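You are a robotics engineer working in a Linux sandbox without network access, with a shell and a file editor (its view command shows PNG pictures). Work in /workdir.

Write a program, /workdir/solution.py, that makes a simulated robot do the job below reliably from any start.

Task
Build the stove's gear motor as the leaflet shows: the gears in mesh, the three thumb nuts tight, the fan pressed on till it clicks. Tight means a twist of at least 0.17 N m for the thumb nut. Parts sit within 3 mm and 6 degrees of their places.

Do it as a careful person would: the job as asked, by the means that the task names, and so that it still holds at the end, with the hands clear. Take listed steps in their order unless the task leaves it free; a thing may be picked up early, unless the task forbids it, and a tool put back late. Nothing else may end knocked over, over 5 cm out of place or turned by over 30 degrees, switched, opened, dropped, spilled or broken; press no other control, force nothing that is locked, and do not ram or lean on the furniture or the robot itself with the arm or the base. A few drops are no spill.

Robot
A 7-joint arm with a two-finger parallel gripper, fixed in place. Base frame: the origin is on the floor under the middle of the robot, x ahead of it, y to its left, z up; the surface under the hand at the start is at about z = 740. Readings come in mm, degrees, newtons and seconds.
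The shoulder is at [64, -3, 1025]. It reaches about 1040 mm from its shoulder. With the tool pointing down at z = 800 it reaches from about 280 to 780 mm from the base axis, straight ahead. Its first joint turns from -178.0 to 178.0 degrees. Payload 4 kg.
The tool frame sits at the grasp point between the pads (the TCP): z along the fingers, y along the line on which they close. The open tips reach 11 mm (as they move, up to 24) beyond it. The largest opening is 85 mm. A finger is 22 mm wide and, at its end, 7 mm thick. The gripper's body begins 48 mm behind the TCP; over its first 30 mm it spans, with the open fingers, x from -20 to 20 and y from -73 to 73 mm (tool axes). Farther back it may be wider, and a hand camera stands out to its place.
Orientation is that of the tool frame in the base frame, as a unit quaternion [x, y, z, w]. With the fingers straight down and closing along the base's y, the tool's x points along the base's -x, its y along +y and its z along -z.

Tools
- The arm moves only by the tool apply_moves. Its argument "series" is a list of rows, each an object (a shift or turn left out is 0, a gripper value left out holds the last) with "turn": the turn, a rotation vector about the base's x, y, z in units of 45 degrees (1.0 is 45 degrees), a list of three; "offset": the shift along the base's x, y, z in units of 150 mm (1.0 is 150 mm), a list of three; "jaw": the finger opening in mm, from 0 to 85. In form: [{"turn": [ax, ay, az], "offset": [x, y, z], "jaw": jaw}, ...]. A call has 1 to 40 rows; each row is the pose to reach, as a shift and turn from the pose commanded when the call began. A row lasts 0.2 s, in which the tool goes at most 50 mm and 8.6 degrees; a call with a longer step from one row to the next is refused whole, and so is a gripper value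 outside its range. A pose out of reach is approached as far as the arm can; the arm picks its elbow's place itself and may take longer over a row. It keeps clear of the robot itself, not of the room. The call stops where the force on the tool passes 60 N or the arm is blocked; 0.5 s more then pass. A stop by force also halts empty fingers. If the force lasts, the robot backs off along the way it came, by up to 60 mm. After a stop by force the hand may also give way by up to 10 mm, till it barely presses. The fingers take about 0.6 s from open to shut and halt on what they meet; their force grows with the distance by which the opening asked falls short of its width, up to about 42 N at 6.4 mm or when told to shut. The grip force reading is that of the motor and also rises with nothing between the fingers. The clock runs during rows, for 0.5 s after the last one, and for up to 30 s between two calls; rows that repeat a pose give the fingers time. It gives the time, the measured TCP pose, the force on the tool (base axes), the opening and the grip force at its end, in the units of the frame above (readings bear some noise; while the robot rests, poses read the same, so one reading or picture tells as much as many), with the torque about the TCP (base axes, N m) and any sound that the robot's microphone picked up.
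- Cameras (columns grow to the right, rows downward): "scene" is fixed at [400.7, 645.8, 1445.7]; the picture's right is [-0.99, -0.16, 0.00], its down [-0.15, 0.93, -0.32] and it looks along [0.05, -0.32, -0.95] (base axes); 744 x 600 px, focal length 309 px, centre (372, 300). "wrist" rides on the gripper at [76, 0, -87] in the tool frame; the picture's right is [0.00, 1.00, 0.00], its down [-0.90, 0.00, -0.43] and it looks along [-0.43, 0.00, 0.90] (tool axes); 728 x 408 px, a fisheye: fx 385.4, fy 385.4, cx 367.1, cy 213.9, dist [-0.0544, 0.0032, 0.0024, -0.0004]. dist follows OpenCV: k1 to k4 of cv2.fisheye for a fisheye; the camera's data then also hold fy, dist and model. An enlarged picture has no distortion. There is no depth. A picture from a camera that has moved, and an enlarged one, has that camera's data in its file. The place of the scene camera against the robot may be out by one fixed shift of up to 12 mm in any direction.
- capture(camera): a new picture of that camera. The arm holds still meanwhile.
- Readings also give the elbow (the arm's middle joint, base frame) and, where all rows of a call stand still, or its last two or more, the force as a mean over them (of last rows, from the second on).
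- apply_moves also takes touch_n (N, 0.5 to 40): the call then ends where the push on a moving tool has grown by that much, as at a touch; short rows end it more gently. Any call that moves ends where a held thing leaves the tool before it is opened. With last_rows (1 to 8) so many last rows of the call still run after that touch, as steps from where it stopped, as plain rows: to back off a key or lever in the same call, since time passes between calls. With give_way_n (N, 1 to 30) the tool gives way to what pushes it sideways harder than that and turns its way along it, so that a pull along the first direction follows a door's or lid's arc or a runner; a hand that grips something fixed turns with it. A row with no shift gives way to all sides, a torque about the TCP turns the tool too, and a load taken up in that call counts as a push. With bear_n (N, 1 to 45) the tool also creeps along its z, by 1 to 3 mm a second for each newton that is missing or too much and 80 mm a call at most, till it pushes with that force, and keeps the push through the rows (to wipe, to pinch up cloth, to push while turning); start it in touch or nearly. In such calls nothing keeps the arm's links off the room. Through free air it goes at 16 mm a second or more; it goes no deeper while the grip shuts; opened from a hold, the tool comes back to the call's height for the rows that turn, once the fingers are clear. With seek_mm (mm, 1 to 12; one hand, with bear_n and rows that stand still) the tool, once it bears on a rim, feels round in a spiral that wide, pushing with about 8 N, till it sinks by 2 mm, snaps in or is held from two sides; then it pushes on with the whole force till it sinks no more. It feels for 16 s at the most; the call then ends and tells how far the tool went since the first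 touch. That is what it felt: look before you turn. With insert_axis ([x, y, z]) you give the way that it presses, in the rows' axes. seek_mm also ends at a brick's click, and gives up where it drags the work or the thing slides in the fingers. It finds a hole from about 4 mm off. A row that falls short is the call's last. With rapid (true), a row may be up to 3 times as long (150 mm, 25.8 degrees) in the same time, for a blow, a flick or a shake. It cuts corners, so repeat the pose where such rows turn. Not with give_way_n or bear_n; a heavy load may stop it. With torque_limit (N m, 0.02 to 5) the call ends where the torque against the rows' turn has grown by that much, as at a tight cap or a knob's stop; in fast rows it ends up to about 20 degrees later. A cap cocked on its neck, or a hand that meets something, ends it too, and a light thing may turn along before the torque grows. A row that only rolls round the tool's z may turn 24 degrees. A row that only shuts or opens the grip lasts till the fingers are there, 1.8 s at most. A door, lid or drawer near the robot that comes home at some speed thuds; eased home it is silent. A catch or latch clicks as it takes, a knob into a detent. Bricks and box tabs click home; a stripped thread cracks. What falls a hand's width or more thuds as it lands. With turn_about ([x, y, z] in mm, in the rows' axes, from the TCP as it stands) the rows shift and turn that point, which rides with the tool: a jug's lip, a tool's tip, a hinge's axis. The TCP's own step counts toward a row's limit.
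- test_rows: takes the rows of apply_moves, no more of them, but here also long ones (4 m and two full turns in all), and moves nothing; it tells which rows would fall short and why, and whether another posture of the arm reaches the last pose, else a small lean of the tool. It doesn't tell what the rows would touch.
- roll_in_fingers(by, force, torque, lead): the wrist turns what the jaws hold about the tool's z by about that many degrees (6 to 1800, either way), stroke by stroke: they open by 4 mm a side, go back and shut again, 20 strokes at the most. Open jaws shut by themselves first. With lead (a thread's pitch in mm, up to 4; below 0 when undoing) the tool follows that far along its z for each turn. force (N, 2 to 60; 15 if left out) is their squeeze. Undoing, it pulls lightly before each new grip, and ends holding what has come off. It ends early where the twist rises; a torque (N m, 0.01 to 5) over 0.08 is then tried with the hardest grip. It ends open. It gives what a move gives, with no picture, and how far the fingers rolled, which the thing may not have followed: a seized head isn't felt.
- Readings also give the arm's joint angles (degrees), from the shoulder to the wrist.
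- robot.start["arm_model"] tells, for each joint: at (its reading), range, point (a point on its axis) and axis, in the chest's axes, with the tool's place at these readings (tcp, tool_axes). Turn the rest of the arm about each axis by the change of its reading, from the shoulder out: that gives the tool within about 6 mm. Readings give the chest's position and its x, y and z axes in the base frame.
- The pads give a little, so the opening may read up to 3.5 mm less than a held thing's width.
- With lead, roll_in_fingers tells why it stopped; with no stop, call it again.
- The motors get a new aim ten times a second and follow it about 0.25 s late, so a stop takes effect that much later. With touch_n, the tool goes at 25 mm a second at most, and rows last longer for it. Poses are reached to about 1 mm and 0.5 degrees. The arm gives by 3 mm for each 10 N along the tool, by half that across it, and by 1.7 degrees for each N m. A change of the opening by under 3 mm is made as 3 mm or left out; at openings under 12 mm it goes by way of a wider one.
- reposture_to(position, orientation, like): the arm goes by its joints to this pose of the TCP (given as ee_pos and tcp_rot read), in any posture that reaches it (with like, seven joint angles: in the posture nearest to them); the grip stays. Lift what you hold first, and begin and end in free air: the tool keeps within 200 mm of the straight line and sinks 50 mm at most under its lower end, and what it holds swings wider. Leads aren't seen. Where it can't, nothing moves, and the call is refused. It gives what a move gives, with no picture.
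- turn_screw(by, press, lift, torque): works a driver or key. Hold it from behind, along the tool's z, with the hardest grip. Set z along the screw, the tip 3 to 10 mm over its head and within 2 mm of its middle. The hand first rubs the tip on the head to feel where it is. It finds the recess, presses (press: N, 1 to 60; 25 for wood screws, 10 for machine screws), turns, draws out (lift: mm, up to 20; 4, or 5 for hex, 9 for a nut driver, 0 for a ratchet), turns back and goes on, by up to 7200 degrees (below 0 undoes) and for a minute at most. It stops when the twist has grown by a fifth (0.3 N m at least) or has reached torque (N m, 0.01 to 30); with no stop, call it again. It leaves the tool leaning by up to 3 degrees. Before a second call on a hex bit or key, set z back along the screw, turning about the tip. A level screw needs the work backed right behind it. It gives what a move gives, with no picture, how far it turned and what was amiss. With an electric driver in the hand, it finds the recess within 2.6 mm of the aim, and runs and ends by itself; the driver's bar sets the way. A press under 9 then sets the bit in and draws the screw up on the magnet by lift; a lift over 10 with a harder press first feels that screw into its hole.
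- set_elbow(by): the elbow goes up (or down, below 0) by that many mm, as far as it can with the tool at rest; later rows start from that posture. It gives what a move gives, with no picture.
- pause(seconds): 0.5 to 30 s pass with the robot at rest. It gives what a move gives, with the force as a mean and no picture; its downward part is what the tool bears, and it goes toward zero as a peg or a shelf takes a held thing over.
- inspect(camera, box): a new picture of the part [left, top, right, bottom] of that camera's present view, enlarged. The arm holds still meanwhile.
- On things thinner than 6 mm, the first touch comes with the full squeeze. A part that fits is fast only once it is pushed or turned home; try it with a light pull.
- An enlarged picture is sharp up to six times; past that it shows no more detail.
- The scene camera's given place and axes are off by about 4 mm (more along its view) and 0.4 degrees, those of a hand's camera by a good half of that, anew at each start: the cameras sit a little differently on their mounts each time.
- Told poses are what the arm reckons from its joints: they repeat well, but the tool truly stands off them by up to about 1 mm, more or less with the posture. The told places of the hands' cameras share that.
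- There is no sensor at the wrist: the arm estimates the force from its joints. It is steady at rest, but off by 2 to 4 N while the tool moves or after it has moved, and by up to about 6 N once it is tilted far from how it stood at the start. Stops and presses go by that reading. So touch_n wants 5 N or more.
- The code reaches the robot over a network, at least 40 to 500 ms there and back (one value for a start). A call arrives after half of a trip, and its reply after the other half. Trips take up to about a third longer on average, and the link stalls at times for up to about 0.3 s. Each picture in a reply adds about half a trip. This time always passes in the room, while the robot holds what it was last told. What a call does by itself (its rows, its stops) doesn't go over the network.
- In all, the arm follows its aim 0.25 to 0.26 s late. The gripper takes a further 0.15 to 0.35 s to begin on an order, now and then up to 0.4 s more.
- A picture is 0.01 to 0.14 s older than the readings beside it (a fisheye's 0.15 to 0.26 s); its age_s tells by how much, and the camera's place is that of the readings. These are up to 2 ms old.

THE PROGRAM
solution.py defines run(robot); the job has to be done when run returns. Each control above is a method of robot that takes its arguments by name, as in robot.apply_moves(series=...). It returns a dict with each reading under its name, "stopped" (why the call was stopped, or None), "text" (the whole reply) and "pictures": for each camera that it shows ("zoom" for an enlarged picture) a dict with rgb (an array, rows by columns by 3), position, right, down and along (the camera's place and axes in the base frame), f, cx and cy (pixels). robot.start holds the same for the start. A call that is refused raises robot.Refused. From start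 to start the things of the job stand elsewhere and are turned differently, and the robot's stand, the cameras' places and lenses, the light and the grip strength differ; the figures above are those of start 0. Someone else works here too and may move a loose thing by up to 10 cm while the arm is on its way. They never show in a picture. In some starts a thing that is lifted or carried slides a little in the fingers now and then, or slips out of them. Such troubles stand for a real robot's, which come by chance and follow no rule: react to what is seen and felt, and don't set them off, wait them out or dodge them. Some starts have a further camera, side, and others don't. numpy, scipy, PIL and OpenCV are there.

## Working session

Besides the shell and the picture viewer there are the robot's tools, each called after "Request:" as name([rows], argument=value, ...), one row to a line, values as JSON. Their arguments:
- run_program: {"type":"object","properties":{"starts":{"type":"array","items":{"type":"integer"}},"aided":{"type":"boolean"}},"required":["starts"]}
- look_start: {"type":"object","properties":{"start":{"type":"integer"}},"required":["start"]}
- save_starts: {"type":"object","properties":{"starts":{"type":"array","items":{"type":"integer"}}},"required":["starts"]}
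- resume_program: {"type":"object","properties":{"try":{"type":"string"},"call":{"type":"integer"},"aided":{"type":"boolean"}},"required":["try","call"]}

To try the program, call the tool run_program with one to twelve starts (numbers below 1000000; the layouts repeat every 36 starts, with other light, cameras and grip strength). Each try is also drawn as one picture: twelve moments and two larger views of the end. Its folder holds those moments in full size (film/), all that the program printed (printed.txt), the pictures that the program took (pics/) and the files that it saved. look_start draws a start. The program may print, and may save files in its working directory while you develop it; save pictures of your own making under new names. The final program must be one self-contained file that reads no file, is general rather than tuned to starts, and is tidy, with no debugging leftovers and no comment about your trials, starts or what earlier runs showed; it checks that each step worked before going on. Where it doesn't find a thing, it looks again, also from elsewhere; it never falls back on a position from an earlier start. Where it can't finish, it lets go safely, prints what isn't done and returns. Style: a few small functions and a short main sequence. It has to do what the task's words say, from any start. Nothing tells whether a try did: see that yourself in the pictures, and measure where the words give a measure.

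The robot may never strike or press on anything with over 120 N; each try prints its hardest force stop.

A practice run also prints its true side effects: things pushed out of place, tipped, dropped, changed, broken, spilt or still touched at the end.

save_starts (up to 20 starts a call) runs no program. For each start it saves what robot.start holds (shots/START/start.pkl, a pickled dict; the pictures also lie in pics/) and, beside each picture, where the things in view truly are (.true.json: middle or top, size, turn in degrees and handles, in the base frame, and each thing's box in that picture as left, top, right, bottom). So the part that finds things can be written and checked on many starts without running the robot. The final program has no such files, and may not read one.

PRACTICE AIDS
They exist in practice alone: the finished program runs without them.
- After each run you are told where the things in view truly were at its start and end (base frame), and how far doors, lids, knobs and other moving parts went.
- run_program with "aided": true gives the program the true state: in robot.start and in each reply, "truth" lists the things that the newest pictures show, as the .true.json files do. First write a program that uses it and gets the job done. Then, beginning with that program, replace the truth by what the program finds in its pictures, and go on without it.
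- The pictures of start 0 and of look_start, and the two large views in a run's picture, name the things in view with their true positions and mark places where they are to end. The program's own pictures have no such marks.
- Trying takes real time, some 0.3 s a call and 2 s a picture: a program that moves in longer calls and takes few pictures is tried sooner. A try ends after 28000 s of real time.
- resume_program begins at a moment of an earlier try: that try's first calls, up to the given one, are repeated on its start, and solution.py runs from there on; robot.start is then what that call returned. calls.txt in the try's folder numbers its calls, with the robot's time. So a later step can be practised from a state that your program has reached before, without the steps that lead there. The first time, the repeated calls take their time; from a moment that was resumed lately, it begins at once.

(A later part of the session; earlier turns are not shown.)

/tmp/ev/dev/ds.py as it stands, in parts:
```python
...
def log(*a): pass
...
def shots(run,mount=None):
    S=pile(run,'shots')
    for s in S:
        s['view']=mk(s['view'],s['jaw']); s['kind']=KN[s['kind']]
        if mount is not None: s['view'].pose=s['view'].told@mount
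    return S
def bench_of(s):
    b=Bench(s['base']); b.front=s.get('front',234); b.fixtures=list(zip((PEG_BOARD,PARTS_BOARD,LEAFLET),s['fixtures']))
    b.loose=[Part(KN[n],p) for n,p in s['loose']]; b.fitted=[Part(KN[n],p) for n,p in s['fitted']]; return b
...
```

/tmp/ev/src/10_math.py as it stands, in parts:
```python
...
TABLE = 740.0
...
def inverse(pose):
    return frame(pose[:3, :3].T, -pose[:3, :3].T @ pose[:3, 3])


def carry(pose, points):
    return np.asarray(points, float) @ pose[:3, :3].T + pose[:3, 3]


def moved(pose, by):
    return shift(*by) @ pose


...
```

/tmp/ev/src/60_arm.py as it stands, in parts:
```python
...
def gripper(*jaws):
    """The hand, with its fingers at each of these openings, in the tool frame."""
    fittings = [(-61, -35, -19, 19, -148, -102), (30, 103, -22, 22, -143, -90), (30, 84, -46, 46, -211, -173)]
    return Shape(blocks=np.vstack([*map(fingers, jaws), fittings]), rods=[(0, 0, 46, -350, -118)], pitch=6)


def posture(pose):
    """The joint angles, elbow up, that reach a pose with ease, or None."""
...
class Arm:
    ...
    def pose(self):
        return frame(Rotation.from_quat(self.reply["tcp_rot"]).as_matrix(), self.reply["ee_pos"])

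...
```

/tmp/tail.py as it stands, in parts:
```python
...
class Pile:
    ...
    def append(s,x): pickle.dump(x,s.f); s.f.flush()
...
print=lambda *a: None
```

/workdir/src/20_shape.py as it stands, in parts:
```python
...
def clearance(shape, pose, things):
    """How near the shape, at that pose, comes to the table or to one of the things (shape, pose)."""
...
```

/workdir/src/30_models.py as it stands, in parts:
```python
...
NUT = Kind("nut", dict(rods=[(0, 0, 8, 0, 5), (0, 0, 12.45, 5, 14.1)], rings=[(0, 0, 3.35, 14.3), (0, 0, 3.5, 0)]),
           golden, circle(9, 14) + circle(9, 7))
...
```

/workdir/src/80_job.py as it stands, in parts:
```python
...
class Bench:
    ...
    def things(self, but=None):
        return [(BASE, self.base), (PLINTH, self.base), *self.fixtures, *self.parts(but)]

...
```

Request:
run_program(starts=[59,82,100,79,52,53,58,70], aided=true)

```text
start 59: the program ran to its end; ended at 1792 s after 596 calls; force stops 0; side effects: none; picture: runs/031_start59/film.png
truly, at the start (base frame, mm): flanged bush middle [502.0, 583.0, 747.0], turned -137.0 degrees; output gear middle [233.0, 500.0, 792.0], turned 161.0 degrees; brass gear middle [317.0, 395.0, 770.0], turned 22.0 degrees; nylon gear middle [462.0, 269.0, 753.0], turned 88.0 degrees; spacer sleeve middle [364.0, 310.0, 765.0], turned 134.0 degrees; spacer sleeve middle [370.0, 235.0, 765.0], turned -15.0 degrees; spacer sleeve middle [561.0, 553.0, 765.0], turned 45.0 degrees; motor rotor middle [559.0, 238.0, 780.0], turned 139.0 degrees; top plate middle [911.0, 177.0, 775.0], turned -55.0 degrees; motor coil middle [499.0, 164.0, 754.0], turned 68.0 degrees; bearing bridge middle [938.0, -32.0, 759.0], turned 133.0 degrees; thumb nut middle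 [741.0, -106.0, 747.0], turned 85.0 degrees; thumb nut middle [590.0, 129.0, 747.0], turned 166.0 degrees; thumb nut middle [644.0, 189.0, 747.0], turned 86.0 degrees; cooling fan middle [682.0, 74.0, 750.0], turned 164.0 degrees
truly, at the end (base frame, mm): output gear middle [577.0, 356.0, 807.0], turned 50.0 degrees; brass gear middle [602.0, 331.0, 796.0], turned -33.0 degrees; nylon gear middle [628.0, 305.0, 801.0], turned 92.0 degrees; spacer sleeve middle [683.0, 313.0, 789.0], turned 119.0 degrees; spacer sleeve middle [621.0, 250.0, 789.0], turned -15.0 degrees; spacer sleeve middle [546.0, 388.0, 789.0], turned 0.0 degrees; motor rotor middle [652.0, 282.0, 835.0], turned 140.0 degrees; top plate middle [603.0, 330.0, 826.0], turned -45.0 degrees; motor coil middle [662.0, 271.0, 839.0], turned -45.0 degrees; bearing bridge middle [652.0, 282.0, 842.0], turned 135.0 degrees; thumb nut middle [546.0, 387.0, 830.0], turned 153.0 degrees; thumb nut middle [683.0, 313.0, 865.0], turned -179.0 degrees; thumb nut middle [621.0, 250.0, 865.0], turned -162.0 degrees; cooling fan middle [652.0, 282.0, 876.0], turned 179.0 degrees; parts board middle [870.0, 110.0, 752.0], turned -55.0 degrees; gear motor leaflet middle [848.0, 569.0, 873.0], turned -44.0 degrees
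the output gear is not where it was; looking again
The gear motor is built.

start 82: the program ran to its end; ended at 2453 s after 857 calls; force stops 0; side effects: none; picture: runs/031_start82/film.png
truly, at the start (base frame, mm): flanged bush middle [146.0, 494.0, 747.0], turned 102.0 degrees; output gear middle [387.0, 281.0, 781.0], turned -65.0 degrees; brass gear middle [470.0, 495.0, 770.0], turned 62.0 degrees; nylon gear middle [483.0, 209.0, 753.0], turned -4.0 degrees; spacer sleeve middle [178.0, 438.0, 765.0], turned 63.0 degrees; spacer sleeve middle [409.0, 176.0, 765.0], turned 126.0 degrees; spacer sleeve middle [326.0, 493.0, 777.0], turned 45.0 degrees; motor rotor middle [233.0, 337.0, 780.0], turned 118.0 degrees; top plate middle [857.0, 161.0, 775.0], turned -54.0 degrees; motor coil middle [617.0, 116.0, 758.0], turned -104.0 degrees; bearing bridge middle [834.0, -122.0, 750.0], turned -90.0 degrees; thumb nut middle [640.0, -63.0, 747.0], turned 161.0 degrees; thumb nut middle [826.0, 48.0, 759.0], turned -177.0 degrees; thumb nut middle [708.0, 131.0, 759.0], turned -131.0 degrees; cooling fan middle [921.0, -24.0, 757.0], turned -174.0 degrees
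truly, at the end (base frame, mm): output gear middle [542.0, 321.0, 807.0], turned -76.0 degrees; brass gear middle [567.0, 295.0, 796.0], turned -69.0 degrees; nylon gear middle [593.0, 270.0, 801.0], turned 0.0 degrees; spacer sleeve middle [648.0, 278.0, 789.0], turned 18.0 degrees; spacer sleeve middle [510.0, 352.0, 789.0], turned 96.0 degrees; spacer sleeve middle [585.0, 215.0, 789.0], turned 1.0 degrees; motor rotor middle [616.0, 247.0, 835.0], turned 16.0 degrees; top plate middle [567.0, 295.0, 826.0], turned -45.0 degrees; motor coil middle [626.0, 237.0, 839.0], turned -45.0 degrees; bearing bridge middle [616.0, 247.0, 842.0], turned 135.0 degrees; thumb nut middle [510.0, 352.0, 830.0], turned -147.0 degrees; thumb nut middle [647.0, 278.0, 865.0], turned -153.0 degrees; thumb nut middle [585.0, 215.0, 865.0], turned -116.0 degrees; cooling fan middle [616.0, 247.0, 876.0], turned 150.0 degrees; gear motor leaflet middle [674.0, 556.0, 873.0], turned -44.0 degrees; parts board middle [817.0, 94.0, 752.0], turned -54.0 degrees
a part slipped from the fingers; looking again
there is no way to take the sleeve; looking again
a part slipped from the fingers; looking again
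The gear motor is built.

start 100: the program ran to its end; ended at 1678 s after 541 calls; force stops 0; side effects: none; picture: runs/031_start100/film.png
truly, at the start (base frame, mm): flanged bush middle [544.0, 482.0, 759.0], turned 141.0 degrees; output gear middle [415.0, 575.0, 781.0], turned -94.0 degrees; brass gear middle [680.0, 551.0, 758.0], turned -121.0 degrees; nylon gear middle [352.0, 315.0, 753.0], turned 68.0 degrees; spacer sleeve middle [385.0, 475.0, 765.0], turned 90.0 degrees; spacer sleeve middle [513.0, 553.0, 777.0], turned -130.0 degrees; spacer sleeve middle [420.0, 656.0, 765.0], turned -55.0 degrees; motor rotor middle [701.0, 221.0, 780.0], turned -65.0 degrees; top plate middle [620.0, -41.0, 775.0], turned -85.0 degrees; motor coil middle [649.0, 140.0, 764.0], turned 25.0 degrees; bearing bridge middle [378.0, -64.0, 750.0], turned 2.0 degrees; thumb nut middle [371.0, 65.0, 747.0], turned 37.0 degrees; thumb nut middle [498.0, -98.0, 759.0], turned 127.0 degrees; thumb nut middle [401.0, -269.0, 747.0], turned 163.0 degrees; cooling fan middle [441.0, -163.0, 762.0], turned 110.0 degrees
truly, at the end (base frame, mm): output gear middle [560.0, 244.0, 807.0], turned -119.0 degrees; brass gear middle [560.0, 208.0, 796.0], turned -120.0 degrees; nylon gear middle [560.0, 171.0, 801.0], turned 34.0 degrees; spacer sleeve middle [560.0, 288.0, 789.0], turned 75.0 degrees; spacer sleeve middle [604.0, 138.0, 789.0], turned -160.0 degrees; spacer sleeve middle [516.0, 138.0, 789.0], turned -100.0 degrees; motor rotor middle [561.0, 138.0, 835.0], turned -79.0 degrees; top plate middle [560.0, 207.0, 826.0], turned -90.0 degrees; motor coil middle [560.0, 123.0, 839.0], turned -90.0 degrees; bearing bridge middle [560.0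, 138.0, 842.0], turned 90.0 degrees; thumb nut middle [516.0, 138.0, 865.0], turned 18.0 degrees; thumb nut middle [604.0, 138.0, 865.0], turned 137.0 degrees; thumb nut middle [560.0, 288.0, 830.0], turned -120.0 degrees; cooling fan middle [561.0, 138.0, 876.0], turned 150.0 degrees; parts board middle [551.0, -78.0, 752.0], turned -85.0 degrees; gear motor leaflet middle [853.0, 96.0, 873.0], turned -90.0 degrees
The gear motor is built.

start 79: the program ran to its end; ended at 1851 s after 651 calls; force stops 0; side effects: none; picture: runs/031_start79/film.png
truly, at the start (base frame, mm): flanged bush middle [479.0, -44.0, 751.0], turned 12.0 degrees; output gear middle [417.0, 15.0, 781.0], turned 160.0 degrees; brass gear middle [706.0, 160.0, 759.0], turned -177.0 degrees; nylon gear middle [626.0, -59.0, 760.0], turned 73.0 degrees; spacer sleeve middle [698.0, 221.0, 765.0], turned -40.0 degrees; spacer sleeve middle [710.0, 41.0, 765.0], turned -160.0 degrees; spacer sleeve middle [566.0, 67.0, 777.0], turned 178.0 degrees; motor rotor middle [589.0, 157.0, 792.0], turned -117.0 degrees; top plate middle [715.0, -505.0, 775.0], turned -91.0 degrees; motor coil middle [559.0, -390.0, 763.0], turned 76.0 degrees; bearing bridge middle [699.0, -234.0, 759.0], turned -178.0 degrees; thumb nut middle [397.0, -397.0, 747.0], turned 34.0 degrees; thumb nut middle [423.0, -585.0, 747.0], turned 131.0 degrees; thumb nut middle [625.0, -525.0, 759.0], turned 30.0 degrees; cooling fan middle [476.0, -696.0, 750.0], turned 56.0 degrees
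truly, at the end (base frame, mm): output gear middle [610.0, -156.0, 807.0], turned 145.0 degrees; brass gear middle [610.0, -192.0, 796.0], turned 133.0 degrees; nylon gear middle [610.0, -229.0, 801.0], turned 144.0 degrees; spacer sleeve middle [566.0, -262.0, 789.0], turned -85.0 degrees; spacer sleeve middle [610.0, -113.0, 789.0], turned 154.0 degrees; motor rotor middle [611.0, -262.0, 835.0], turned -132.0 degrees; top plate middle [610.0, -193.0, 826.0], turned -90.0 degrees; motor coil middle [610.0, -276.0, 839.0], turned -90.0 degrees; bearing bridge middle [611.0, -262.0, 842.0], turned -90.0 degrees; thumb nut middle [566.0, -262.0, 865.0], turned 49.0 degrees; thumb nut middle [610.0, -112.0, 830.0], turned -175.0 degrees; thumb nut middle [654.0, -262.0, 865.0], turned 23.0 degrees; cooling fan middle [611.0, -262.0, 876.0], turned 97.0 degrees; gear motor leaflet middle [863.0, -108.0, 873.0], turned -85.0 degrees; parts board middle [643.0, -534.0, 752.0], turned -91.0 degrees; peg board middle [580.0, 95.0, 761.0], turned -90.0 degrees
a part slipped from the fingers; looking again
a part slipped from the fingers; looking again
the bridge is not where it was; looking again
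The gear motor is built.

start 52: the program ran to its end; ended at 1618 s after 511 calls; force stops 0; side effects: none; picture: runs/031_start52/film.png
truly, at the start (base frame, mm): flanged bush middle [427.0, 366.0, 759.0], turned 74.0 degrees; output gear middle [672.0, 295.0, 781.0], turned -99.0 degrees; brass gear middle [601.0, 139.0, 762.0], turned -178.0 degrees; nylon gear middle [531.0, 475.0, 753.0], turned 78.0 degrees; spacer sleeve middle [398.0, 240.0, 748.0], turned 96.0 degrees; spacer sleeve middle [462.0, 482.0, 765.0], turned -66.0 degrees; spacer sleeve middle [353.0, 304.0, 765.0], turned -32.0 degrees; motor rotor middle [607.0, 216.0, 792.0], turned -95.0 degrees; top plate middle [602.0, -256.0, 775.0], turned -89.0 degrees; motor coil middle [389.0, -478.0, 754.0], turned 83.0 degrees; bearing bridge middle [550.0, -466.0, 766.0], turned -28.0 degrees; thumb nut middle [339.0, -105.0, 747.0], turned 148.0 degrees; thumb nut middle [487.0, -492.0, 747.0], turned 40.0 degrees; thumb nut middle [441.0, -384.0, 759.0], turned -168.0 degrees; cooling fan middle [428.0, -124.0, 750.0], turned -68.0 degrees; peg board middle [530.0, 295.0, 761.0], turned -90.0 degrees
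truly, at the end (base frame, mm): output gear middle [560.0, 44.0, 806.0], turned -128.0 degrees; brass gear middle [560.0, 8.0, 796.0], turned 147.0 degrees; nylon gear middle [560.0, -29.0, 801.0], turned 41.0 degrees; spacer sleeve middle [516.0, -62.0, 789.0], turned 30.0 degrees; motor rotor middle [560.0, -62.0, 835.0], turned -111.0 degrees; top plate middle [559.0, 6.0, 826.0], turned -90.0 degrees; motor coil middle [559.0, -77.0, 839.0], turned -90.0 degrees; bearing bridge middle [560.0, -62.0, 842.0], turned 90.0 degrees; thumb nut middle [516.0, -62.0, 865.0], turned 147.0 degrees; thumb nut middle [560.0, 88.0, 830.0], turned 103.0 degrees; thumb nut middle [604.0, -62.0, 865.0], turned -114.0 degrees; cooling fan middle [560.0, -62.0, 876.0], turned -45.0 degrees; parts board middle [530.0, -288.0, 752.0], turned -88.0 degrees; gear motor leaflet middle [874.0, -2.0, 873.0], turned -97.0 degrees; peg board middle [530.0, 295.0, 761.0], turned -90.0 degrees
The gear motor is built.

start 53: the program ran to its end; ended at 2089 s after 723 calls; force stops 0; side effects: none; picture: runs/031_start53/film.png
truly, at the start (base frame, mm): flanged bush middle [430.0, 583.0, 747.0], turned 158.0 degrees; output gear middle [25.0, 571.0, 781.0], turned 115.0 degrees; brass gear middle [475.0, 521.0, 760.0], turned -43.0 degrees; nylon gear middle [226.0, 639.0, 765.0], turned 113.0 degrees; spacer sleeve middle [109.0, 478.0, 765.0], turned 24.0 degrees; spacer sleeve middle [232.0, 491.0, 777.0], turned 163.0 degrees; spacer sleeve middle [138.0, 623.0, 777.0], turned -67.0 degrees; motor rotor middle [310.0, 363.0, 780.0], turned -173.0 degrees; top plate middle [702.0, 261.0, 775.0], turned -47.0 degrees; motor coil middle [445.0, 236.0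, 754.0], turned -165.0 degrees; bearing bridge middle [653.0, 66.0, 771.0], turned -83.0 degrees; thumb nut middle [695.0, -63.0, 747.0], turned 49.0 degrees; thumb nut middle [530.0, 119.0, 751.0], turned -55.0 degrees; thumb nut middle [593.0, 408.0, 747.0], turned 128.0 degrees; cooling fan middle [775.0, 26.0, 750.0], turned -29.0 degrees; peg board middle [190.0, 565.0, 761.0], turned -53.0 degrees
truly, at the end (base frame, mm): output gear middle [436.0, 427.0, 807.0], turned 61.0 degrees; brass gear middle [461.0, 402.0, 796.0], turned 140.0 degrees; nylon gear middle [487.0, 376.0, 801.0], turned 89.0 degrees; spacer sleeve middle [542.0, 384.0, 789.0], turned -24.0 degrees; spacer sleeve middle [479.0, 321.0, 789.0], turned -128.0 degrees; motor rotor middle [510.0, 353.0, 835.0], turned -176.0 degrees; top plate middle [461.0, 401.0, 826.0], turned -45.0 degrees; motor coil middle [521.0, 343.0, 839.0], turned -45.0 degrees; bearing bridge middle [511.0, 353.0, 842.0], turned -45.0 degrees; thumb nut middle [541.0, 384.0, 865.0], turned 93.0 degrees; thumb nut middle [404.0, 458.0, 830.0], turned 111.0 degrees; thumb nut middle [479.0, 321.0, 865.0], turned 118.0 degrees; cooling fan middle [510.0, 353.0, 876.0], turned 15.0 degrees; gear motor leaflet middle [688.0, 573.0, 873.0], turned -40.0 degrees; parts board middle [671.0, 189.0, 752.0], turned -47.0 degrees
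the bush is not where it was; looking again
a part slipped from the fingers; looking again
the fingers met something at the nut; looking again
The gear motor is built.

start 58: the program ran to its end; ended at 1839 s after 609 calls; force stops 0; side effects: none; picture: runs/031_start58/film.png
truly, at the start (base frame, mm): flanged bush middle [334.0, 675.0, 747.0], turned -113.0 degrees; output gear middle [214.0, 578.0, 792.0], turned 70.0 degrees; brass gear middle [102.0, 669.0, 759.0], turned 148.0 degrees; nylon gear middle [286.0, 332.0, 753.0], turned -83.0 degrees; spacer sleeve middle [293.0, 612.0, 777.0], turned 157.0 degrees; spacer sleeve middle [353.0, 302.0, 765.0], turned -158.0 degrees; spacer sleeve middle [47.0, 597.0, 765.0], turned 96.0 degrees; motor rotor middle [280.0, 701.0, 780.0], turned 3.0 degrees; top plate middle [681.0, 264.0, 775.0], turned -44.0 degrees; motor coil middle [345.0, 411.0, 766.0], turned -146.0 degrees; bearing bridge middle [521.0, 77.0, 759.0], turned -105.0 degrees; thumb nut middle [581.0, -11.0, 747.0], turned 152.0 degrees; thumb nut middle [802.0, 163.0, 759.0], turned -14.0 degrees; thumb nut middle [730.0, 335.0, 747.0], turned -116.0 degrees; cooling fan middle [697.0, -51.0, 750.0], turned 25.0 degrees; peg board middle [237.0, 583.0, 761.0], turned -45.0 degrees
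truly, at the end (base frame, mm): output gear middle [436.0, 427.0, 807.0], turned 43.0 degrees; brass gear middle [461.0, 402.0, 796.0], turned 168.0 degrees; nylon gear middle [487.0, 376.0, 801.0], turned -84.0 degrees; spacer sleeve middle [542.0, 384.0, 789.0], turned 127.0 degrees; spacer sleeve middle [404.0, 458.0, 789.0], turned -112.0 degrees; spacer sleeve middle [479.0, 321.0, 789.0], turned 35.0 degrees; motor rotor middle [511.0, 353.0, 835.0], turned -163.0 degrees; top plate middle [462.0, 402.0, 826.0], turned -45.0 degrees; motor coil middle [520.0, 343.0, 839.0], turned -45.0 degrees; bearing bridge middle [510.0, 353.0, 842.0], turned -45.0 degrees; thumb nut middle [404.0, 458.0, 830.0], turned -141.0 degrees; thumb nut middle [541.0, 383.0, 865.0], turned -1.0 degrees; thumb nut middle [479.0, 321.0, 865.0], turned -97.0 degrees; cooling fan middle [511.0, 353.0, 876.0], turned 76.0 degrees; parts board middle [653.0, 191.0, 752.0], turned -44.0 degrees; gear motor leaflet middle [610.0, 657.0, 873.0], turned -42.0 degrees
the arm did not get there (stopped in row 14: the force on the tool changed by as much as was asked; the commanded pose now lies on the row's line, as far along as the tool got); looking again
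the arm did not get there (None); looking again
The gear motor is built.

start 70: the program ran to its end; ended at 1620 s after 527 calls; force stops 0; side effects: none; picture: runs/031_start70/film.png
truly, at the start (base frame, mm): flanged bush middle [154.0, 489.0, 747.0], turned 124.0 degrees; output gear middle [411.0, 621.0, 781.0], turned -88.0 degrees; brass gear middle [414.0, 255.0, 758.0], turned -116.0 degrees; nylon gear middle [470.0, 531.0, 755.0], turned -87.0 degrees; spacer sleeve middle [290.0, 554.0, 777.0], turned 91.0 degrees; spacer sleeve middle [400.0, 505.0, 777.0], turned -111.0 degrees; spacer sleeve middle [298.0, 401.0, 777.0], turned -177.0 degrees; motor rotor middle [460.0, 172.0, 780.0], turned 97.0 degrees; top plate middle [793.0, 137.0, 775.0], turned -45.0 degrees; motor coil middle [602.0, -7.0, 760.0], turned 44.0 degrees; bearing bridge middle [700.0, 113.0, 771.0], turned 41.0 degrees; thumb nut middle [882.0, -58.0, 747.0], turned 75.0 degrees; thumb nut middle [695.0, -126.0, 747.0], turned 81.0 degrees; thumb nut middle [883.0, 174.0, 747.0], turned -82.0 degrees; cooling fan middle [745.0, -68.0, 762.0], turned 62.0 degrees; peg board middle [353.0, 476.0, 761.0], turned -44.0 degrees
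truly, at the end (base frame, mm): output gear middle [542.0, 321.0, 807.0], turned -120.0 degrees; brass gear middle [567.0, 295.0, 796.0], turned -154.0 degrees; nylon gear middle [593.0, 270.0, 801.0], turned -102.0 degrees; spacer sleeve middle [586.0, 215.0, 789.0], turned 48.0 degrees; spacer sleeve middle [510.0, 353.0, 789.0], turned -171.0 degrees; spacer sleeve middle [647.0, 278.0, 789.0], turned 154.0 degrees; motor rotor middle [617.0, 247.0, 835.0], turned 112.0 degrees; top plate middle [568.0, 295.0, 826.0], turned -45.0 degrees; motor coil middle [628.0, 236.0, 839.0], turned -45.0 degrees; bearing bridge middle [617.0, 246.0, 842.0], turned 135.0 degrees; thumb nut middle [510.0, 352.0, 830.0], turned 145.0 degrees; thumb nut middle [647.0, 278.0, 865.0], turned 143.0 degrees; thumb nut middle [585.0, 215.0, 865.0], turned -65.0 degrees; cooling fan middle [617.0, 247.0, 876.0], turned 90.0 degrees; parts board middle [764.0, 64.0, 752.0], turned -45.0 degrees; gear motor leaflet middle [716.0, 562.0, 873.0], turned -49.0 degrees
the nut is not where it was; looking again
The gear motor is built.
```

```bash
cd /workdir; for s in 58 82 53; do echo "--- $s"; grep -n -B4 -A6 "TROUBLE\|STOP\|in the way\| push " runs/031_start$s/log.txt | grep -v " found .*\[err -\?[01] -\?[01] -\?[01] t0\]" | cut -c1-260; done | head -150
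```

```text
--- 58
77-== step 8 rotor t 687.70 call 314
78-pick rotor grip (0.00 0.00 43.0) -7.50 share (0.76 0.81 0.89 0.75) moved 0.21 tilt 0.00 z 740.00
79-  putting back
80-   short by (0.37 0.58 20.5) (-0.30 -0.21 -0.11) joints (70.3 65.9 -7.4 34.7 6.5 71.9 0.60) planned (72.4 66.6 0.00 36.5 -0.36 69.4 2.7) F (1.8 2.9 2.9) 
81:TROUBLE the arm did not get there (row 14: TOUCH jaw 6.00 at (279.7 699.7 834.4) t 723.40
83-pick rotor grip (0.00 0.00 43.0) 7.50 share (0.83 0.86 0.79 0.82) moved 0.71 tilt 0.00 z 740.00
84-  putting back
85-   short by (-0.15 0.94 11.4) (-0.49 0.01 -0.01) joints (70.2 72.3 5.2 21.4 -12.1 83.1 -112.7) planned (69.5 73.0 0.00 21.9 -6.9 82.0 -113.8) F (0.30 -1.6 14.5) 
86:TROUBLE the arm did not get there (None) jaw 8.10 at (281.9 699.9 825.3) t 783.50
88-pick rotor grip (0.00 0.00 43.0) 7.50 share (0.79 0.85 0.85 0.85) moved 0.58 tilt 0.00 z 740.00
89- sight share 0.76 0.77 slid (-0.28 -0.07 -0.03) (0.02 0.10 -0.13) host (0.01 -0.07 0.00)
90-  above off (0.98 0.47 31.8) F -0.70 jaw 26.10 
91-  lowered off (-0.29 -0.37 0.56) F 5.50 jaw 26.10 
92- seated share 0.81 off 0.68 [err 0 -0 0 t0]
--- 82
47-  sought off (-1.1 0.20 -0.29) F 7.40 jaw 12.00 the tool went since the first touch: [-0.7, -0.4, 0.0]
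48- seated share 0.75 off 0.79 [err -2 0 -0 t0]
49-== step 2 brass gear t 521.70 call 213
50-pick brass gear grip (0.00 0.00 27.0) 0.00 share (0.76 0.60 0.75 0.74) moved 0.19 tilt 0.00 z 752.00
51:TROUBLE a part slipped from the fingers jaw 0.00 at (499.7 447.2 843.8) t 541.70
52- found brass gear 0.73 at (476.2 484.9 769.8) tilt 0.00 [err -2 -0 -0 t0]
53-pick brass gear grip (0.00 0.00 27.0) 0.00 share (0.69 0.74 0.73 0.71) moved 0.69 tilt 0.00 z 752.00
54- sight share 0.79 0.79 slid (-0.69 -0.28 0.00) (-0.01 0.06 -0.07) host (0.38 0.05 -0.00)
55-  above off (-0.65 0.24 45.2) F -0.30 jaw 14.00 
56-  lowered off (-0.25 -0.07 -0.31) F 4.80 jaw 14.00 
57- seated share 0.78 off 0.64 [err -2 1 0 t0]
--
59-pick nylon gear grip (0.00 0.00 21.5) 0.00 share (0.67 0.70 0.72 0.66) moved 0.48 tilt 0.00 z 740.00
60- sight share 0.54 0.55 slid (-0.04 -0.31 -0.01) (0.00 0.01 -0.09) host (0.04 -0.01 -0.00)
61-  above off (0.06 0.24 36.1) F 0.20 jaw 14.00 
62-  lowered off (0.37 0.17 31.9) F 0.80 jaw 14.00 
63:  STOP call 275 apply_moves row 10: it sank and bears again, or is held from two sides F (1.2 0.20 2.1) at (591.1 269.7 828.8) jaw 14.00 ['move:1528', 'insert:1366', 'work_down:1381', 'rows:848']
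64-  sought off (-0.42 -0.18 -0.09) F 2.10 jaw 14.00 the tool went since the first touch: [-0.4, -0.7, -32.1]
65- seated share 0.61 off 0.90 [err -2 0 0 t0]
66-== step 4 sleeve t 663.20 call 279
67-pick sleeve grip (0.00 0.00 42.0) 0.00 share (0.82 0.49 0.55 0.75) moved 0.62 tilt 0.00 z 740.00
68- sight share 0.67 0.69 slid (0.24 0.27 -0.00) (-0.09 0.02 -0.03) host (-0.11 -0.25 -0.00)
69-  above off (-0.19 0.15 69.4) F 0.80 jaw 16.00 
--
75-  above off (-0.32 -0.56 105.3) F -0.80 jaw 15.70 
76-  lowered off (-0.20 -0.16 -0.39) F 7.10 jaw 15.70 
77- seated share 0.71 off 0.30 [err -2 0 1 t0]
78-== step 6 sleeve t 759.90 call 323
79:TROUBLE there is no way to take the sleeve jaw 24.40 at (646.9 278.3 852.5) t 759.90
80- on seat? 0.17 98.81
81- found sleeve 0.60 at (725.8 394.8 760.9) tilt 88.79 [err 78 117 -28 t0]
82- doubt sleeve
83- found sleeve 0.68 at (324.5 492.4 777.8) tilt 0.64 [err -2 -1 1 t0]
84-pick sleeve grip (0.00 0.00 42.0) 0.00 share (0.77 0.52 0.88 0.52) moved 1.19 tilt 0.00 z 752.00
85- sight share 0.68 0.68 slid (0.07 -0.01 0.00) (-0.06 -0.07 -0.00) host (-0.03 0.01 0.00)
--
93-  lowered off (0.31 0.13 -0.20) F 3.40 jaw 40.90 
94- seated share 0.66 off 1.56 [err -1 1 1 t0]
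95-== step 8 rotor t 1125.00 call 492
96-pick rotor grip (0.00 0.00 43.0) 0.00 share (0.71 0.61 0.62 0.73) moved 0.34 tilt 0.00 z 740.00
97:TROUBLE a part slipped from the fingers jaw 0.00 at (417.5 337.3 866.8) t 1148.10
98- found rotor 0.50 at (278.4 306.6 753.3) tilt 87.86 [err -2 -0 0 t90]
99- doubt rotor
100- found rotor 0.52 at (277.7 306.2 751.4) tilt 87.23 [err -2 -1 -2 t90]
101-pick rotor grip (0.00 0.00 43.0) -60.00 share (0.61 0.52 0.52 0.46) moved 1.77 tilt 86.16 z 749.56
102- set down (381.2 248.0 779.7) tilt 0.21 off 0.06 None
--- 53
45- set down (262.1 565.2 769.8) tilt 0.47 off -0.47 None
47-== step 0 bush t 603.40 call 287
48-pick bush grip (0.00 0.00 11.0) 0.00 share (0.02 0.81 0.49) moved 0.05 tilt 0.00 z 740.00
49:TROUBLE the bush is not where it was jaw 32.30 at (429.7 582.8 797.8) t 613.70
51-pick bush grip (0.00 0.00 11.0) 0.00 share (0.72 0.73 0.70 0.60) moved 0.49 tilt 0.00 z 740.00
52- sight share 0.69 0.69 slid (0.22 -0.45 0.01) (0.00 -0.09 -0.00) host (0.00 0.44 -0.00)
53-  above off (0.36 0.16 11.2) F 0.00 jaw 23.80 
54-  lowered off (0.16 -0.24 6.8) F 1.00 jaw 23.80 
55-  touch 6.48
--
83-  lowered off (-0.31 -0.03 0.19) F 5.80 jaw 15.80 
84- seated share 0.74 off 0.90 [err -1 0 1 t0]
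85-== step 5 sleeve t 888.40 call 420
86-pick sleeve grip (0.00 0.00 42.0) 0.00 share (0.74 0.79 0.75 0.75) moved 0.28 tilt 0.00 z 740.00
87:TROUBLE a part slipped from the fingers jaw 0.00 at (358.9 471.4 893.8) t 912.80
89-pick sleeve grip (0.00 0.00 42.0) 0.00 share (0.82 0.72 0.72 0.64) moved 0.20 tilt 0.00 z 740.00
90- sight share 0.67 0.66 slid (-0.34 -0.33 -0.00) (-0.04 0.01 0.01) host (0.14 -0.15 0.00)
91-  above off (-0.45 0.31 105.0) F 1.30 jaw 15.50 
92-  lowered off (0.40 0.03 0.11) F 6.00 jaw 15.50 
93- seated share 0.71 off -0.21 [err -1 -0 0 t0]
--
123-  lowered off (0.34 -0.23 -0.03) F 6.40 jaw 20.10 
124- seated share 0.83 off 0.62 [err 0 -0 1 t0]
125-== step 11 nut t 1223.90 call 569
126-pick nut grip (0.00 0.00 9.7) 0.00 share (0.76 0.73 0.74) moved 0.09 tilt 0.00 z 740.00
127:TROUBLE the fingers met something at the nut jaw 33.30 at (593.7 407.6 775.0) t 1236.70
129-pick nut grip (0.00 0.00 9.7) 0.00 share (0.72 0.62 0.75 0.66) moved 0.40 tilt 0.00 z 740.00
130- sight share 0.73 0.74 slid (-0.21 -0.14 -0.01) (0.01 -0.11 0.00) host (-0.00 0.11 0.00)
131-  above off (0.50 0.54 10.9) F -0.80 jaw 24.80 
132-  lowered off (0.35 0.11 6.6) F 1.80 jaw 24.40 
133-  roll -5.20 37.30 fingers rolled: 930.0 | strokes: 6
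```

```bash
cd /workdir; head -40 runs/031_start82/log.txt | cut -c1-200; echo; sed -n '100,130p' runs/031_start82/log.txt | cut -c1-200; echo; sed -n '1,46p' runs/031_start53/log.txt | grep -v "found .*\[err -\?[01] -\?[01] -\?[01] t0\]"| cut -c1-200; grep -h END runs/031*/log.txt
```

```text
cal 0.81 (539.7 321.6 764.0) (-0.55 0.67 -2.7) (0.81 0.80 0.82 0.86)
 found sleeve 0.70 at (176.5 437.6 765.3) tilt 0.00 [err -1 -0 0 t0]
 found output gear 0.74 at (385.3 280.3 780.2) tilt 0.00 [err -2 -1 -1 t0]
 found top plate 0.66 at (856.3 161.8 774.0) tilt 0.00 [err -1 1 -1 t0]
 found nut 0.73 at (638.9 -62.0 747.2) tilt 0.00 [err -1 1 0 t0]
 found nut 0.65 at (706.1 131.5 759.2) tilt 0.00 [err -2 0 0 t0]
 found nut 0.71 at (824.3 49.2 759.3) tilt 3.58 [err -2 1 0 t0]
 found brass gear 0.69 at (468.9 494.9 769.8) tilt 0.00 [err -1 -0 -0 t0]
 found coil 0.74 at (615.5 117.3 757.3) tilt 13.59 [err -2 1 -1 t14]
 found rotor 0.63 at (232.3 335.8 779.7) tilt 0.00 [err -1 -1 -0 t0]
 found fan 0.66 at (920.5 -22.9 755.9) tilt 21.31 [err -0 1 -1 t21]
 found nylon gear 0.58 at (481.7 208.9 753.2) tilt 0.00 [err -1 -0 0 t0]
 found sleeve 0.64 at (408.0 176.2 765.3) tilt 0.00 [err -1 0 0 t0]
 found sleeve 0.63 at (407.9 176.1 765.3) tilt 0.00 [err -1 0 0 t0]
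 found bush 0.64 at (145.3 493.6 747.2) tilt 0.00 [err -1 -0 0 t0]
 found bridge 0.71 at (833.9 -120.9 747.8) tilt 87.36 [err -0 1 -2 t88]
 doubt coil
 found coil 0.76 at (615.1 117.1 757.8) tilt 13.43 [err -2 1 -0 t14]
 doubt fan
 found fan 0.73 at (920.1 -23.2 755.9) tilt 20.96 [err -1 1 -1 t21]
 doubt nylon gear
 gone sleeve 0.00 0.00
 found nylon gear 0.70 at (481.5 209.0 753.2) tilt 0.00 [err -2 -0 0 t0]
 doubt bridge
 found bridge 0.76 at (832.9 -120.8 748.7) tilt 87.86 [err -1 1 -1 t88]
== aside coil (197.6 -91.8 -6.1)
pick coil grip (22.0 0.00 9.0) 0.00 share (0.81 0.76 0.74 0.76) moved 0.51 tilt 13.46 z 748.71
 set down (566.0 92.2 754.9) tilt 0.71 off 1.01 None
 found coil 0.78 at (567.9 92.1 753.1) tilt 8.12 [err -1 1 -1 t8]
 found sleeve 0.52 at (581.2 212.5 761.2) tilt 84.30 [err 172 37 -4 t0]
== step 0 bush t 390.10 call 161
pick bush grip (0.00 0.00 11.0) 0.00 share (0.76 0.63 0.69) moved 0.46 tilt 0.00 z 740.00
 sight share 0.69 0.72 slid (-0.78 0.00 -0.01) (-0.00 -0.08 0.00) host (0.00 -0.21 -0.00)
  above off (-0.23 0.20 11.1) F -1.20 jaw 24.10 
  lowered off (-0.03 0.10 6.4) F 1.10 jaw 24.10 
  touch 5.68
  pressed 20 (1.1 0.35 3.2) 20.20 
  pressed 32 (0.95 0.65 -0.82) 30.40 
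  pressed 45 (0.95 0.55 -0.82) 45.20 
  pushed (0.95 0.55 -0.92) 49.90 None 

 found rotor 0.52 at (277.7 306.2 751.4) tilt 87.23 [err -2 -1 -2 t90]
pick rotor grip (0.00 0.00 43.0) -60.00 share (0.61 0.52 0.52 0.46) moved 1.77 tilt 86.16 z 749.56
 set down (381.2 248.0 779.7) tilt 0.21 off 0.06 None
 found rotor 0.72 at (378.9 251.2 779.7) tilt 0.00 [err -1 0 -0 t0]
pick rotor grip (0.00 0.00 43.0) 0.00 share (0.73 0.67 0.75 0.74) moved 0.81 tilt 0.00 z 740.00
 sight share 0.78 0.81 slid (-0.04 -0.40 -0.02) (-0.06 0.08 0.00) host (0.02 0.02 -0.00)
  above off (0.37 -0.05 31.2) F -0.20 jaw 25.50 
  lowered off (0.37 0.23 6.5) F 2.50 jaw 25.50 
  twisted off (0.23 -0.19 -0.16) F 6.10 jaw 25.50 
 seated share 0.73 off 0.11 [err -2 -0 -0 t0]
== step 9 coil t 1328.50 call 579
pick coil grip (22.0 0.00 9.0) 0.00 share (0.87 0.78 0.81 0.72) moved 0.56 tilt 8.07 z 742.35
 sight share 0.85 0.85 slid (-0.21 -0.31 -0.12) (0.00 0.31 -0.02) host (0.29 0.34 -0.00)
  above off (-0.30 -0.10 48.2) F -2.60 jaw 58.00 
  lowered off (-0.15 0.32 5.1) F -3.80 jaw 58.00 
  sought off (0.55 0.04 0.90) F 5.50 jaw 58.00 the tool went since the first touch: [-0.4, 0.4, -0.2]
 seated share 0.87 off 0.81 [err -1 -0 0 t0]
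== step 10 bridge t 1392.40 call 600
pick bridge grip (0.00 44.0 11.0) -75.00 share (0.81 0.80 0.75 0.76) moved 1.30 tilt 88.14 z 748.89
 set down (551.4 78.0 761.6) tilt 14.98 off 0.40 None
 found bridge 0.81 at (550.8 72.3 759.2) tilt 0.00 [err -1 0 0 t0]
pick bridge grip (0.00 0.00 30.5) 0.00 share (0.79 0.84 0.75 0.82) moved 0.29 tilt 0.00 z 740.00
 sight share 0.68 0.81 slid (0.64 -0.40 -1.1) (0.02 0.38 0.38) host (-0.39 0.78 0.00)
  above off (0.04 0.33 45.3) F 0.70 jaw 19.90 
  lowered off (0.81 -0.45 1.1) F 5.90 jaw 19.90 
 seated share 0.80 off 0.57 [err -1 -0 1 t0]
== step 11 nut t 1519.50 call 649
pick nut grip (0.00 0.00 9.7) 0.00 share (0.80 0.67 0.66 0.65) moved 0.26 tilt 0.00 z 752.00
 set down (607.6 22.2 747.3) tilt 0.27 off -0.13 None
 found nut 0.75 at (607.7 22.2 747.2) tilt 0.00 [err -1 1 0 t0]
pick nut grip (0.00 0.00 9.7) 0.00 share (0.76 0.73 0.76 0.72) moved 0.34 tilt 0.00 z 740.00

cal 0.77 (435.3 427.1 764.0) (-0.49 1.7 0.49) (0.80 0.81 0.81 0.86)
 found coil 0.71 at (445.0 236.3 753.4) tilt 8.09 [err 0 0 -1 t8]
 found brass gear 0.66 at (475.5 521.1 760.1) tilt 14.01 [err 0 0 0 t14]
 found nut 0.68 at (530.5 119.1 750.8) tilt 55.01 [err 0 0 -0 t54]
 found sleeve 0.64 at (137.2 622.4 779.6) tilt 0.49 [err -1 -1 3 t0]
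 found nylon gear 0.49 at (226.0 639.0 766.6) tilt 1.05 [err 0 0 2 t0]
 doubt brass gear
 found brass gear 0.69 at (475.5 521.1 761.1) tilt 14.27 [err 1 0 1 t14]
 doubt nut
 found nut 0.73 at (530.7 119.3 751.0) tilt 53.12 [err 1 0 0 t54]
 doubt sleeve
 doubt nylon gear
 found nylon gear 0.62 at (226.5 639.5 766.8) tilt 0.37 [err 0 0 2 t0]
 doubt sleeve
== aside coil (141.5 -128.3 -10.6)
pick coil grip (22.0 0.00 9.0) 0.00 share (0.85 0.70 0.69) moved 1.09 tilt 7.73 z 742.49
 set down (418.4 240.7 754.7) tilt 0.80 off 0.51 None
 found coil 0.76 at (420.5 242.3 753.1) tilt 8.38 [err -0 0 -1 t8]
== aside brass gear (-37.7 95.0 -2.9)
pick brass gear grip (0.00 0.00 27.0) -7.50 share (0.79 0.69 0.66 0.72) moved 1.00 tilt 14.00 z 743.38
 set down (291.1 424.5 759.0) tilt 0.69 off 1.87 row 7: TOUCH
== aside brass gear (-100.4 -103.9 -6.2)
pick brass gear grip (0.00 0.00 27.0) 0.00 share (0.76 0.76 0.67 0.71) moved 0.53 tilt 0.00 z 740.00
 set down (291.5 423.5 758.2) tilt 0.27 off 0.73 None
== aside brass gear (-99.8 -103.5 -6.2)
pick brass gear grip (0.00 0.00 27.0) 0.00 share (0.82 0.80 0.67 0.78) moved 0.43 tilt 0.00 z 740.00
 set down (291.0 424.3 757.7) tilt 0.16 off -0.17 row 8: TOUCH
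== aside brass gear (-99.8 -104.1 -6.2)
pick brass gear grip (0.00 0.00 27.0) 0.00 share (0.77 0.77 0.77 0.71) moved 0.79 tilt 0.00 z 740.00
 set down (262.1 565.2 769.8) tilt 0.47 off -0.47 None
END cpu 315.15 MB 417
END cpu 163.48 MB 382
END cpu 375.75 MB 445
END cpu 207.79 MB 409
END cpu 224.09 MB 429
END cpu 242.62 MB 412
END cpu 244.77 MB 410
END cpu 576.10 MB 474
```

```bash
cd /workdir; cat > dev/t43.py <<'E'
exec(open('dev/ds.py').read())
S=[s for s in shots('031_start53') if s['tag']=='pick' and s['kind'] is NUT]
for s in S[:2]:
    b=bench_of(s['state']); part=min((p for p in b.loose if p.kind is NUT),key=lambda p:np.linalg.norm(p.pose[:3,3]-s['pose'][:3,3]))
    tool=s['view'].tool; print('call',s['state']['call'],'tool in base',(inverse(b.base)@tool)[:3].round(2).tolist())
    for z in (785,780,775,770,767):
        t=moved(tool,Z*(z-tool[2,3])); h=gripper(33)
        print(z,[(n,round(clearance(h,t,[th]),1)) for n,th in zip(['base','plinth','peg','parts','leaf']+[p.kind.name for p in b.fitted+b.loose],b.things()) if clearance(h,t,[th])<min(10,carry(t,h.hull)[:,2].min()-TABLE-0.01)], posture(t).round())
E
python dev/t43.py; sed -n '569,582p' runs/031_start53/calls.txt; ls runs/031_start53 | head -20
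python - <<'E'
import glob,re,collections
R=collections.defaultdict(lambda:[[],[]])
for f in glob.glob('/workdir/runs/0[23]*/log.txt'):
    for l in open(f):
        m=re.match(r' found (.*) (\d\.\d\d) at .* tilt (\S+) \[err (\S+) (\S+) (\S+) t(\d+)\]',l)
        if m:
            e=sum(float(m[i])**2 for i in (4,5,6))**.5
            R[m[1],float(m[3])>30][e>9].append(float(m[2]))
import numpy as np
for k in sorted(R): g,b=R[k]; print(k,len(g),np.percentile(g,[0,5,25,50]).round(2) if g else '', 'false',sorted(b))
E
```

```text
call 573 tool in base [[0.26, 0.97, 0.0, 124.87], [0.97, -0.26, -0.0, 98.01], [-0.0, 0.0, -1.0, 28.71]]
785 [('nut', np.float64(8.2))] [38. 64.  0. 47.  0. 69. -8.]
780 [('nut', np.float64(4.3))] [38. 65.  0. 47.  0. 68. -8.]
775 [('plinth', np.float64(9.8)), ('nut', np.float64(3.5))] [38. 65.  0. 47.  0. 68. -8.]
770 [('base', np.float64(6.1)), ('nut', np.float64(3.5))] [38. 65.  0. 47.  0. 67. -8.]
767 [('base', np.float64(3.1))] [38. 66.  0. 48.  0. 67. -8.]
call 593 tool in base [[-0.25, 0.97, -0.0, 124.73], [0.97, 0.25, -0.0, 98.01], [-0.0, -0.0, -1.0, 28.81]]
785 [('nut', np.float64(8.4))] [37. 64.  0. 47. -0. 69. 22.]
780 [('nut', np.float64(4.6))] [37. 65.  0. 47. -0. 69. 22.]
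775 [('plinth', np.float64(10.0)), ('nut', np.float64(3.9))] [37. 65.  0. 47. -0. 68. 22.]
770 [('nut', np.float64(3.9))] [37. 65.  0. 47. -0. 68. 22.]
767 [] [37. 66.  0. 47. -0. 67. 22.]
569 1223.9 s apply_moves
570 1226.3 s apply_moves
571 1228.6 s apply_moves
572 1232.9 s apply_moves
573 1233.1 s inspect
574 1234.4 s apply_moves
575 1236.7 s apply_moves
576 1238.6 s apply_moves
577 1241.3 s apply_moves
578 1243.9 s apply_moves
579 1246.0 s apply_moves
580 1248.7 s apply_moves
581 1248.9 s inspect
582 1250.0 s apply_moves
again.pile
calls.txt
data.pkl
film
film.png
log.txt
pics
printed.txt
shots.pile
solution.py
states.pkl
('brass gear', False) 64 [0.61 0.67 0.75 0.8 ] false []
('brass gear', True) 4 [0.5  0.51 0.55 0.57] false []
('bridge', False) 74 [0.73 0.75 0.85 0.86] false [0.49]
('bridge', True) 58 [0.71 0.75 0.84 0.86] false [0.48, 0.5, 0.5, 0.54]
('bush', False) 54 [0.64 0.67 0.75 0.78] false []
('bush', True) 13 [0.65 0.69 0.72 0.74] false []
('coil', False) 71 [0.65 0.71 0.77 0.8 ] false []
('coil', True) 4 [0.79 0.79 0.79 0.8 ] false [0.6]
('fan', False) 63 [0.66 0.71 0.74 0.78] false []
('fan', True) 4 [0.61 0.62 0.67 0.7 ] false []
('nut', False) 192 [0.64 0.68 0.74 0.75] false [0.57, 0.64]
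('nut', True) 33 [0.59 0.6  0.67 0.68] false [0.68, 0.8]
('nylon gear', False) 76 [0.49 0.62 0.7  0.72] false []
('output gear', False) 54 [0.66 0.69 0.76 0.8 ] false []
('output gear', True) 6 [0.53 0.54 0.58 0.68] false [0.5]
('rotor', False) 58 [0.57 0.63 0.72 0.76] false []
('rotor', True) 7 [0.5  0.51 0.54 0.57] false []
('sleeve', False) 153 [0.54 0.66 0.81 0.89] false [0.8, 0.82, 0.89, 0.9, 0.9]
('sleeve', True) 62 [0.58 0.67 0.77 0.82] false [0.47, 0.48, 0.48, 0.49, 0.49, 0.51, 0.51, 0.52, 0.54, 0.54, 0.55, 0.55, 0.55, 0.56, 0.56, 0.57, 0.58, 0.59, 0.6, 0.63, 0.64, 0.83]
('top plate', False) 47 [0.66 0.66 0.75 0.81] false [0.79, 0.81, 0.84]
('top plate', True) 0  false [0.5, 0.58, 0.75, 0.78, 0.79, 0.8, 0.83, 0.84, 0.84]
```

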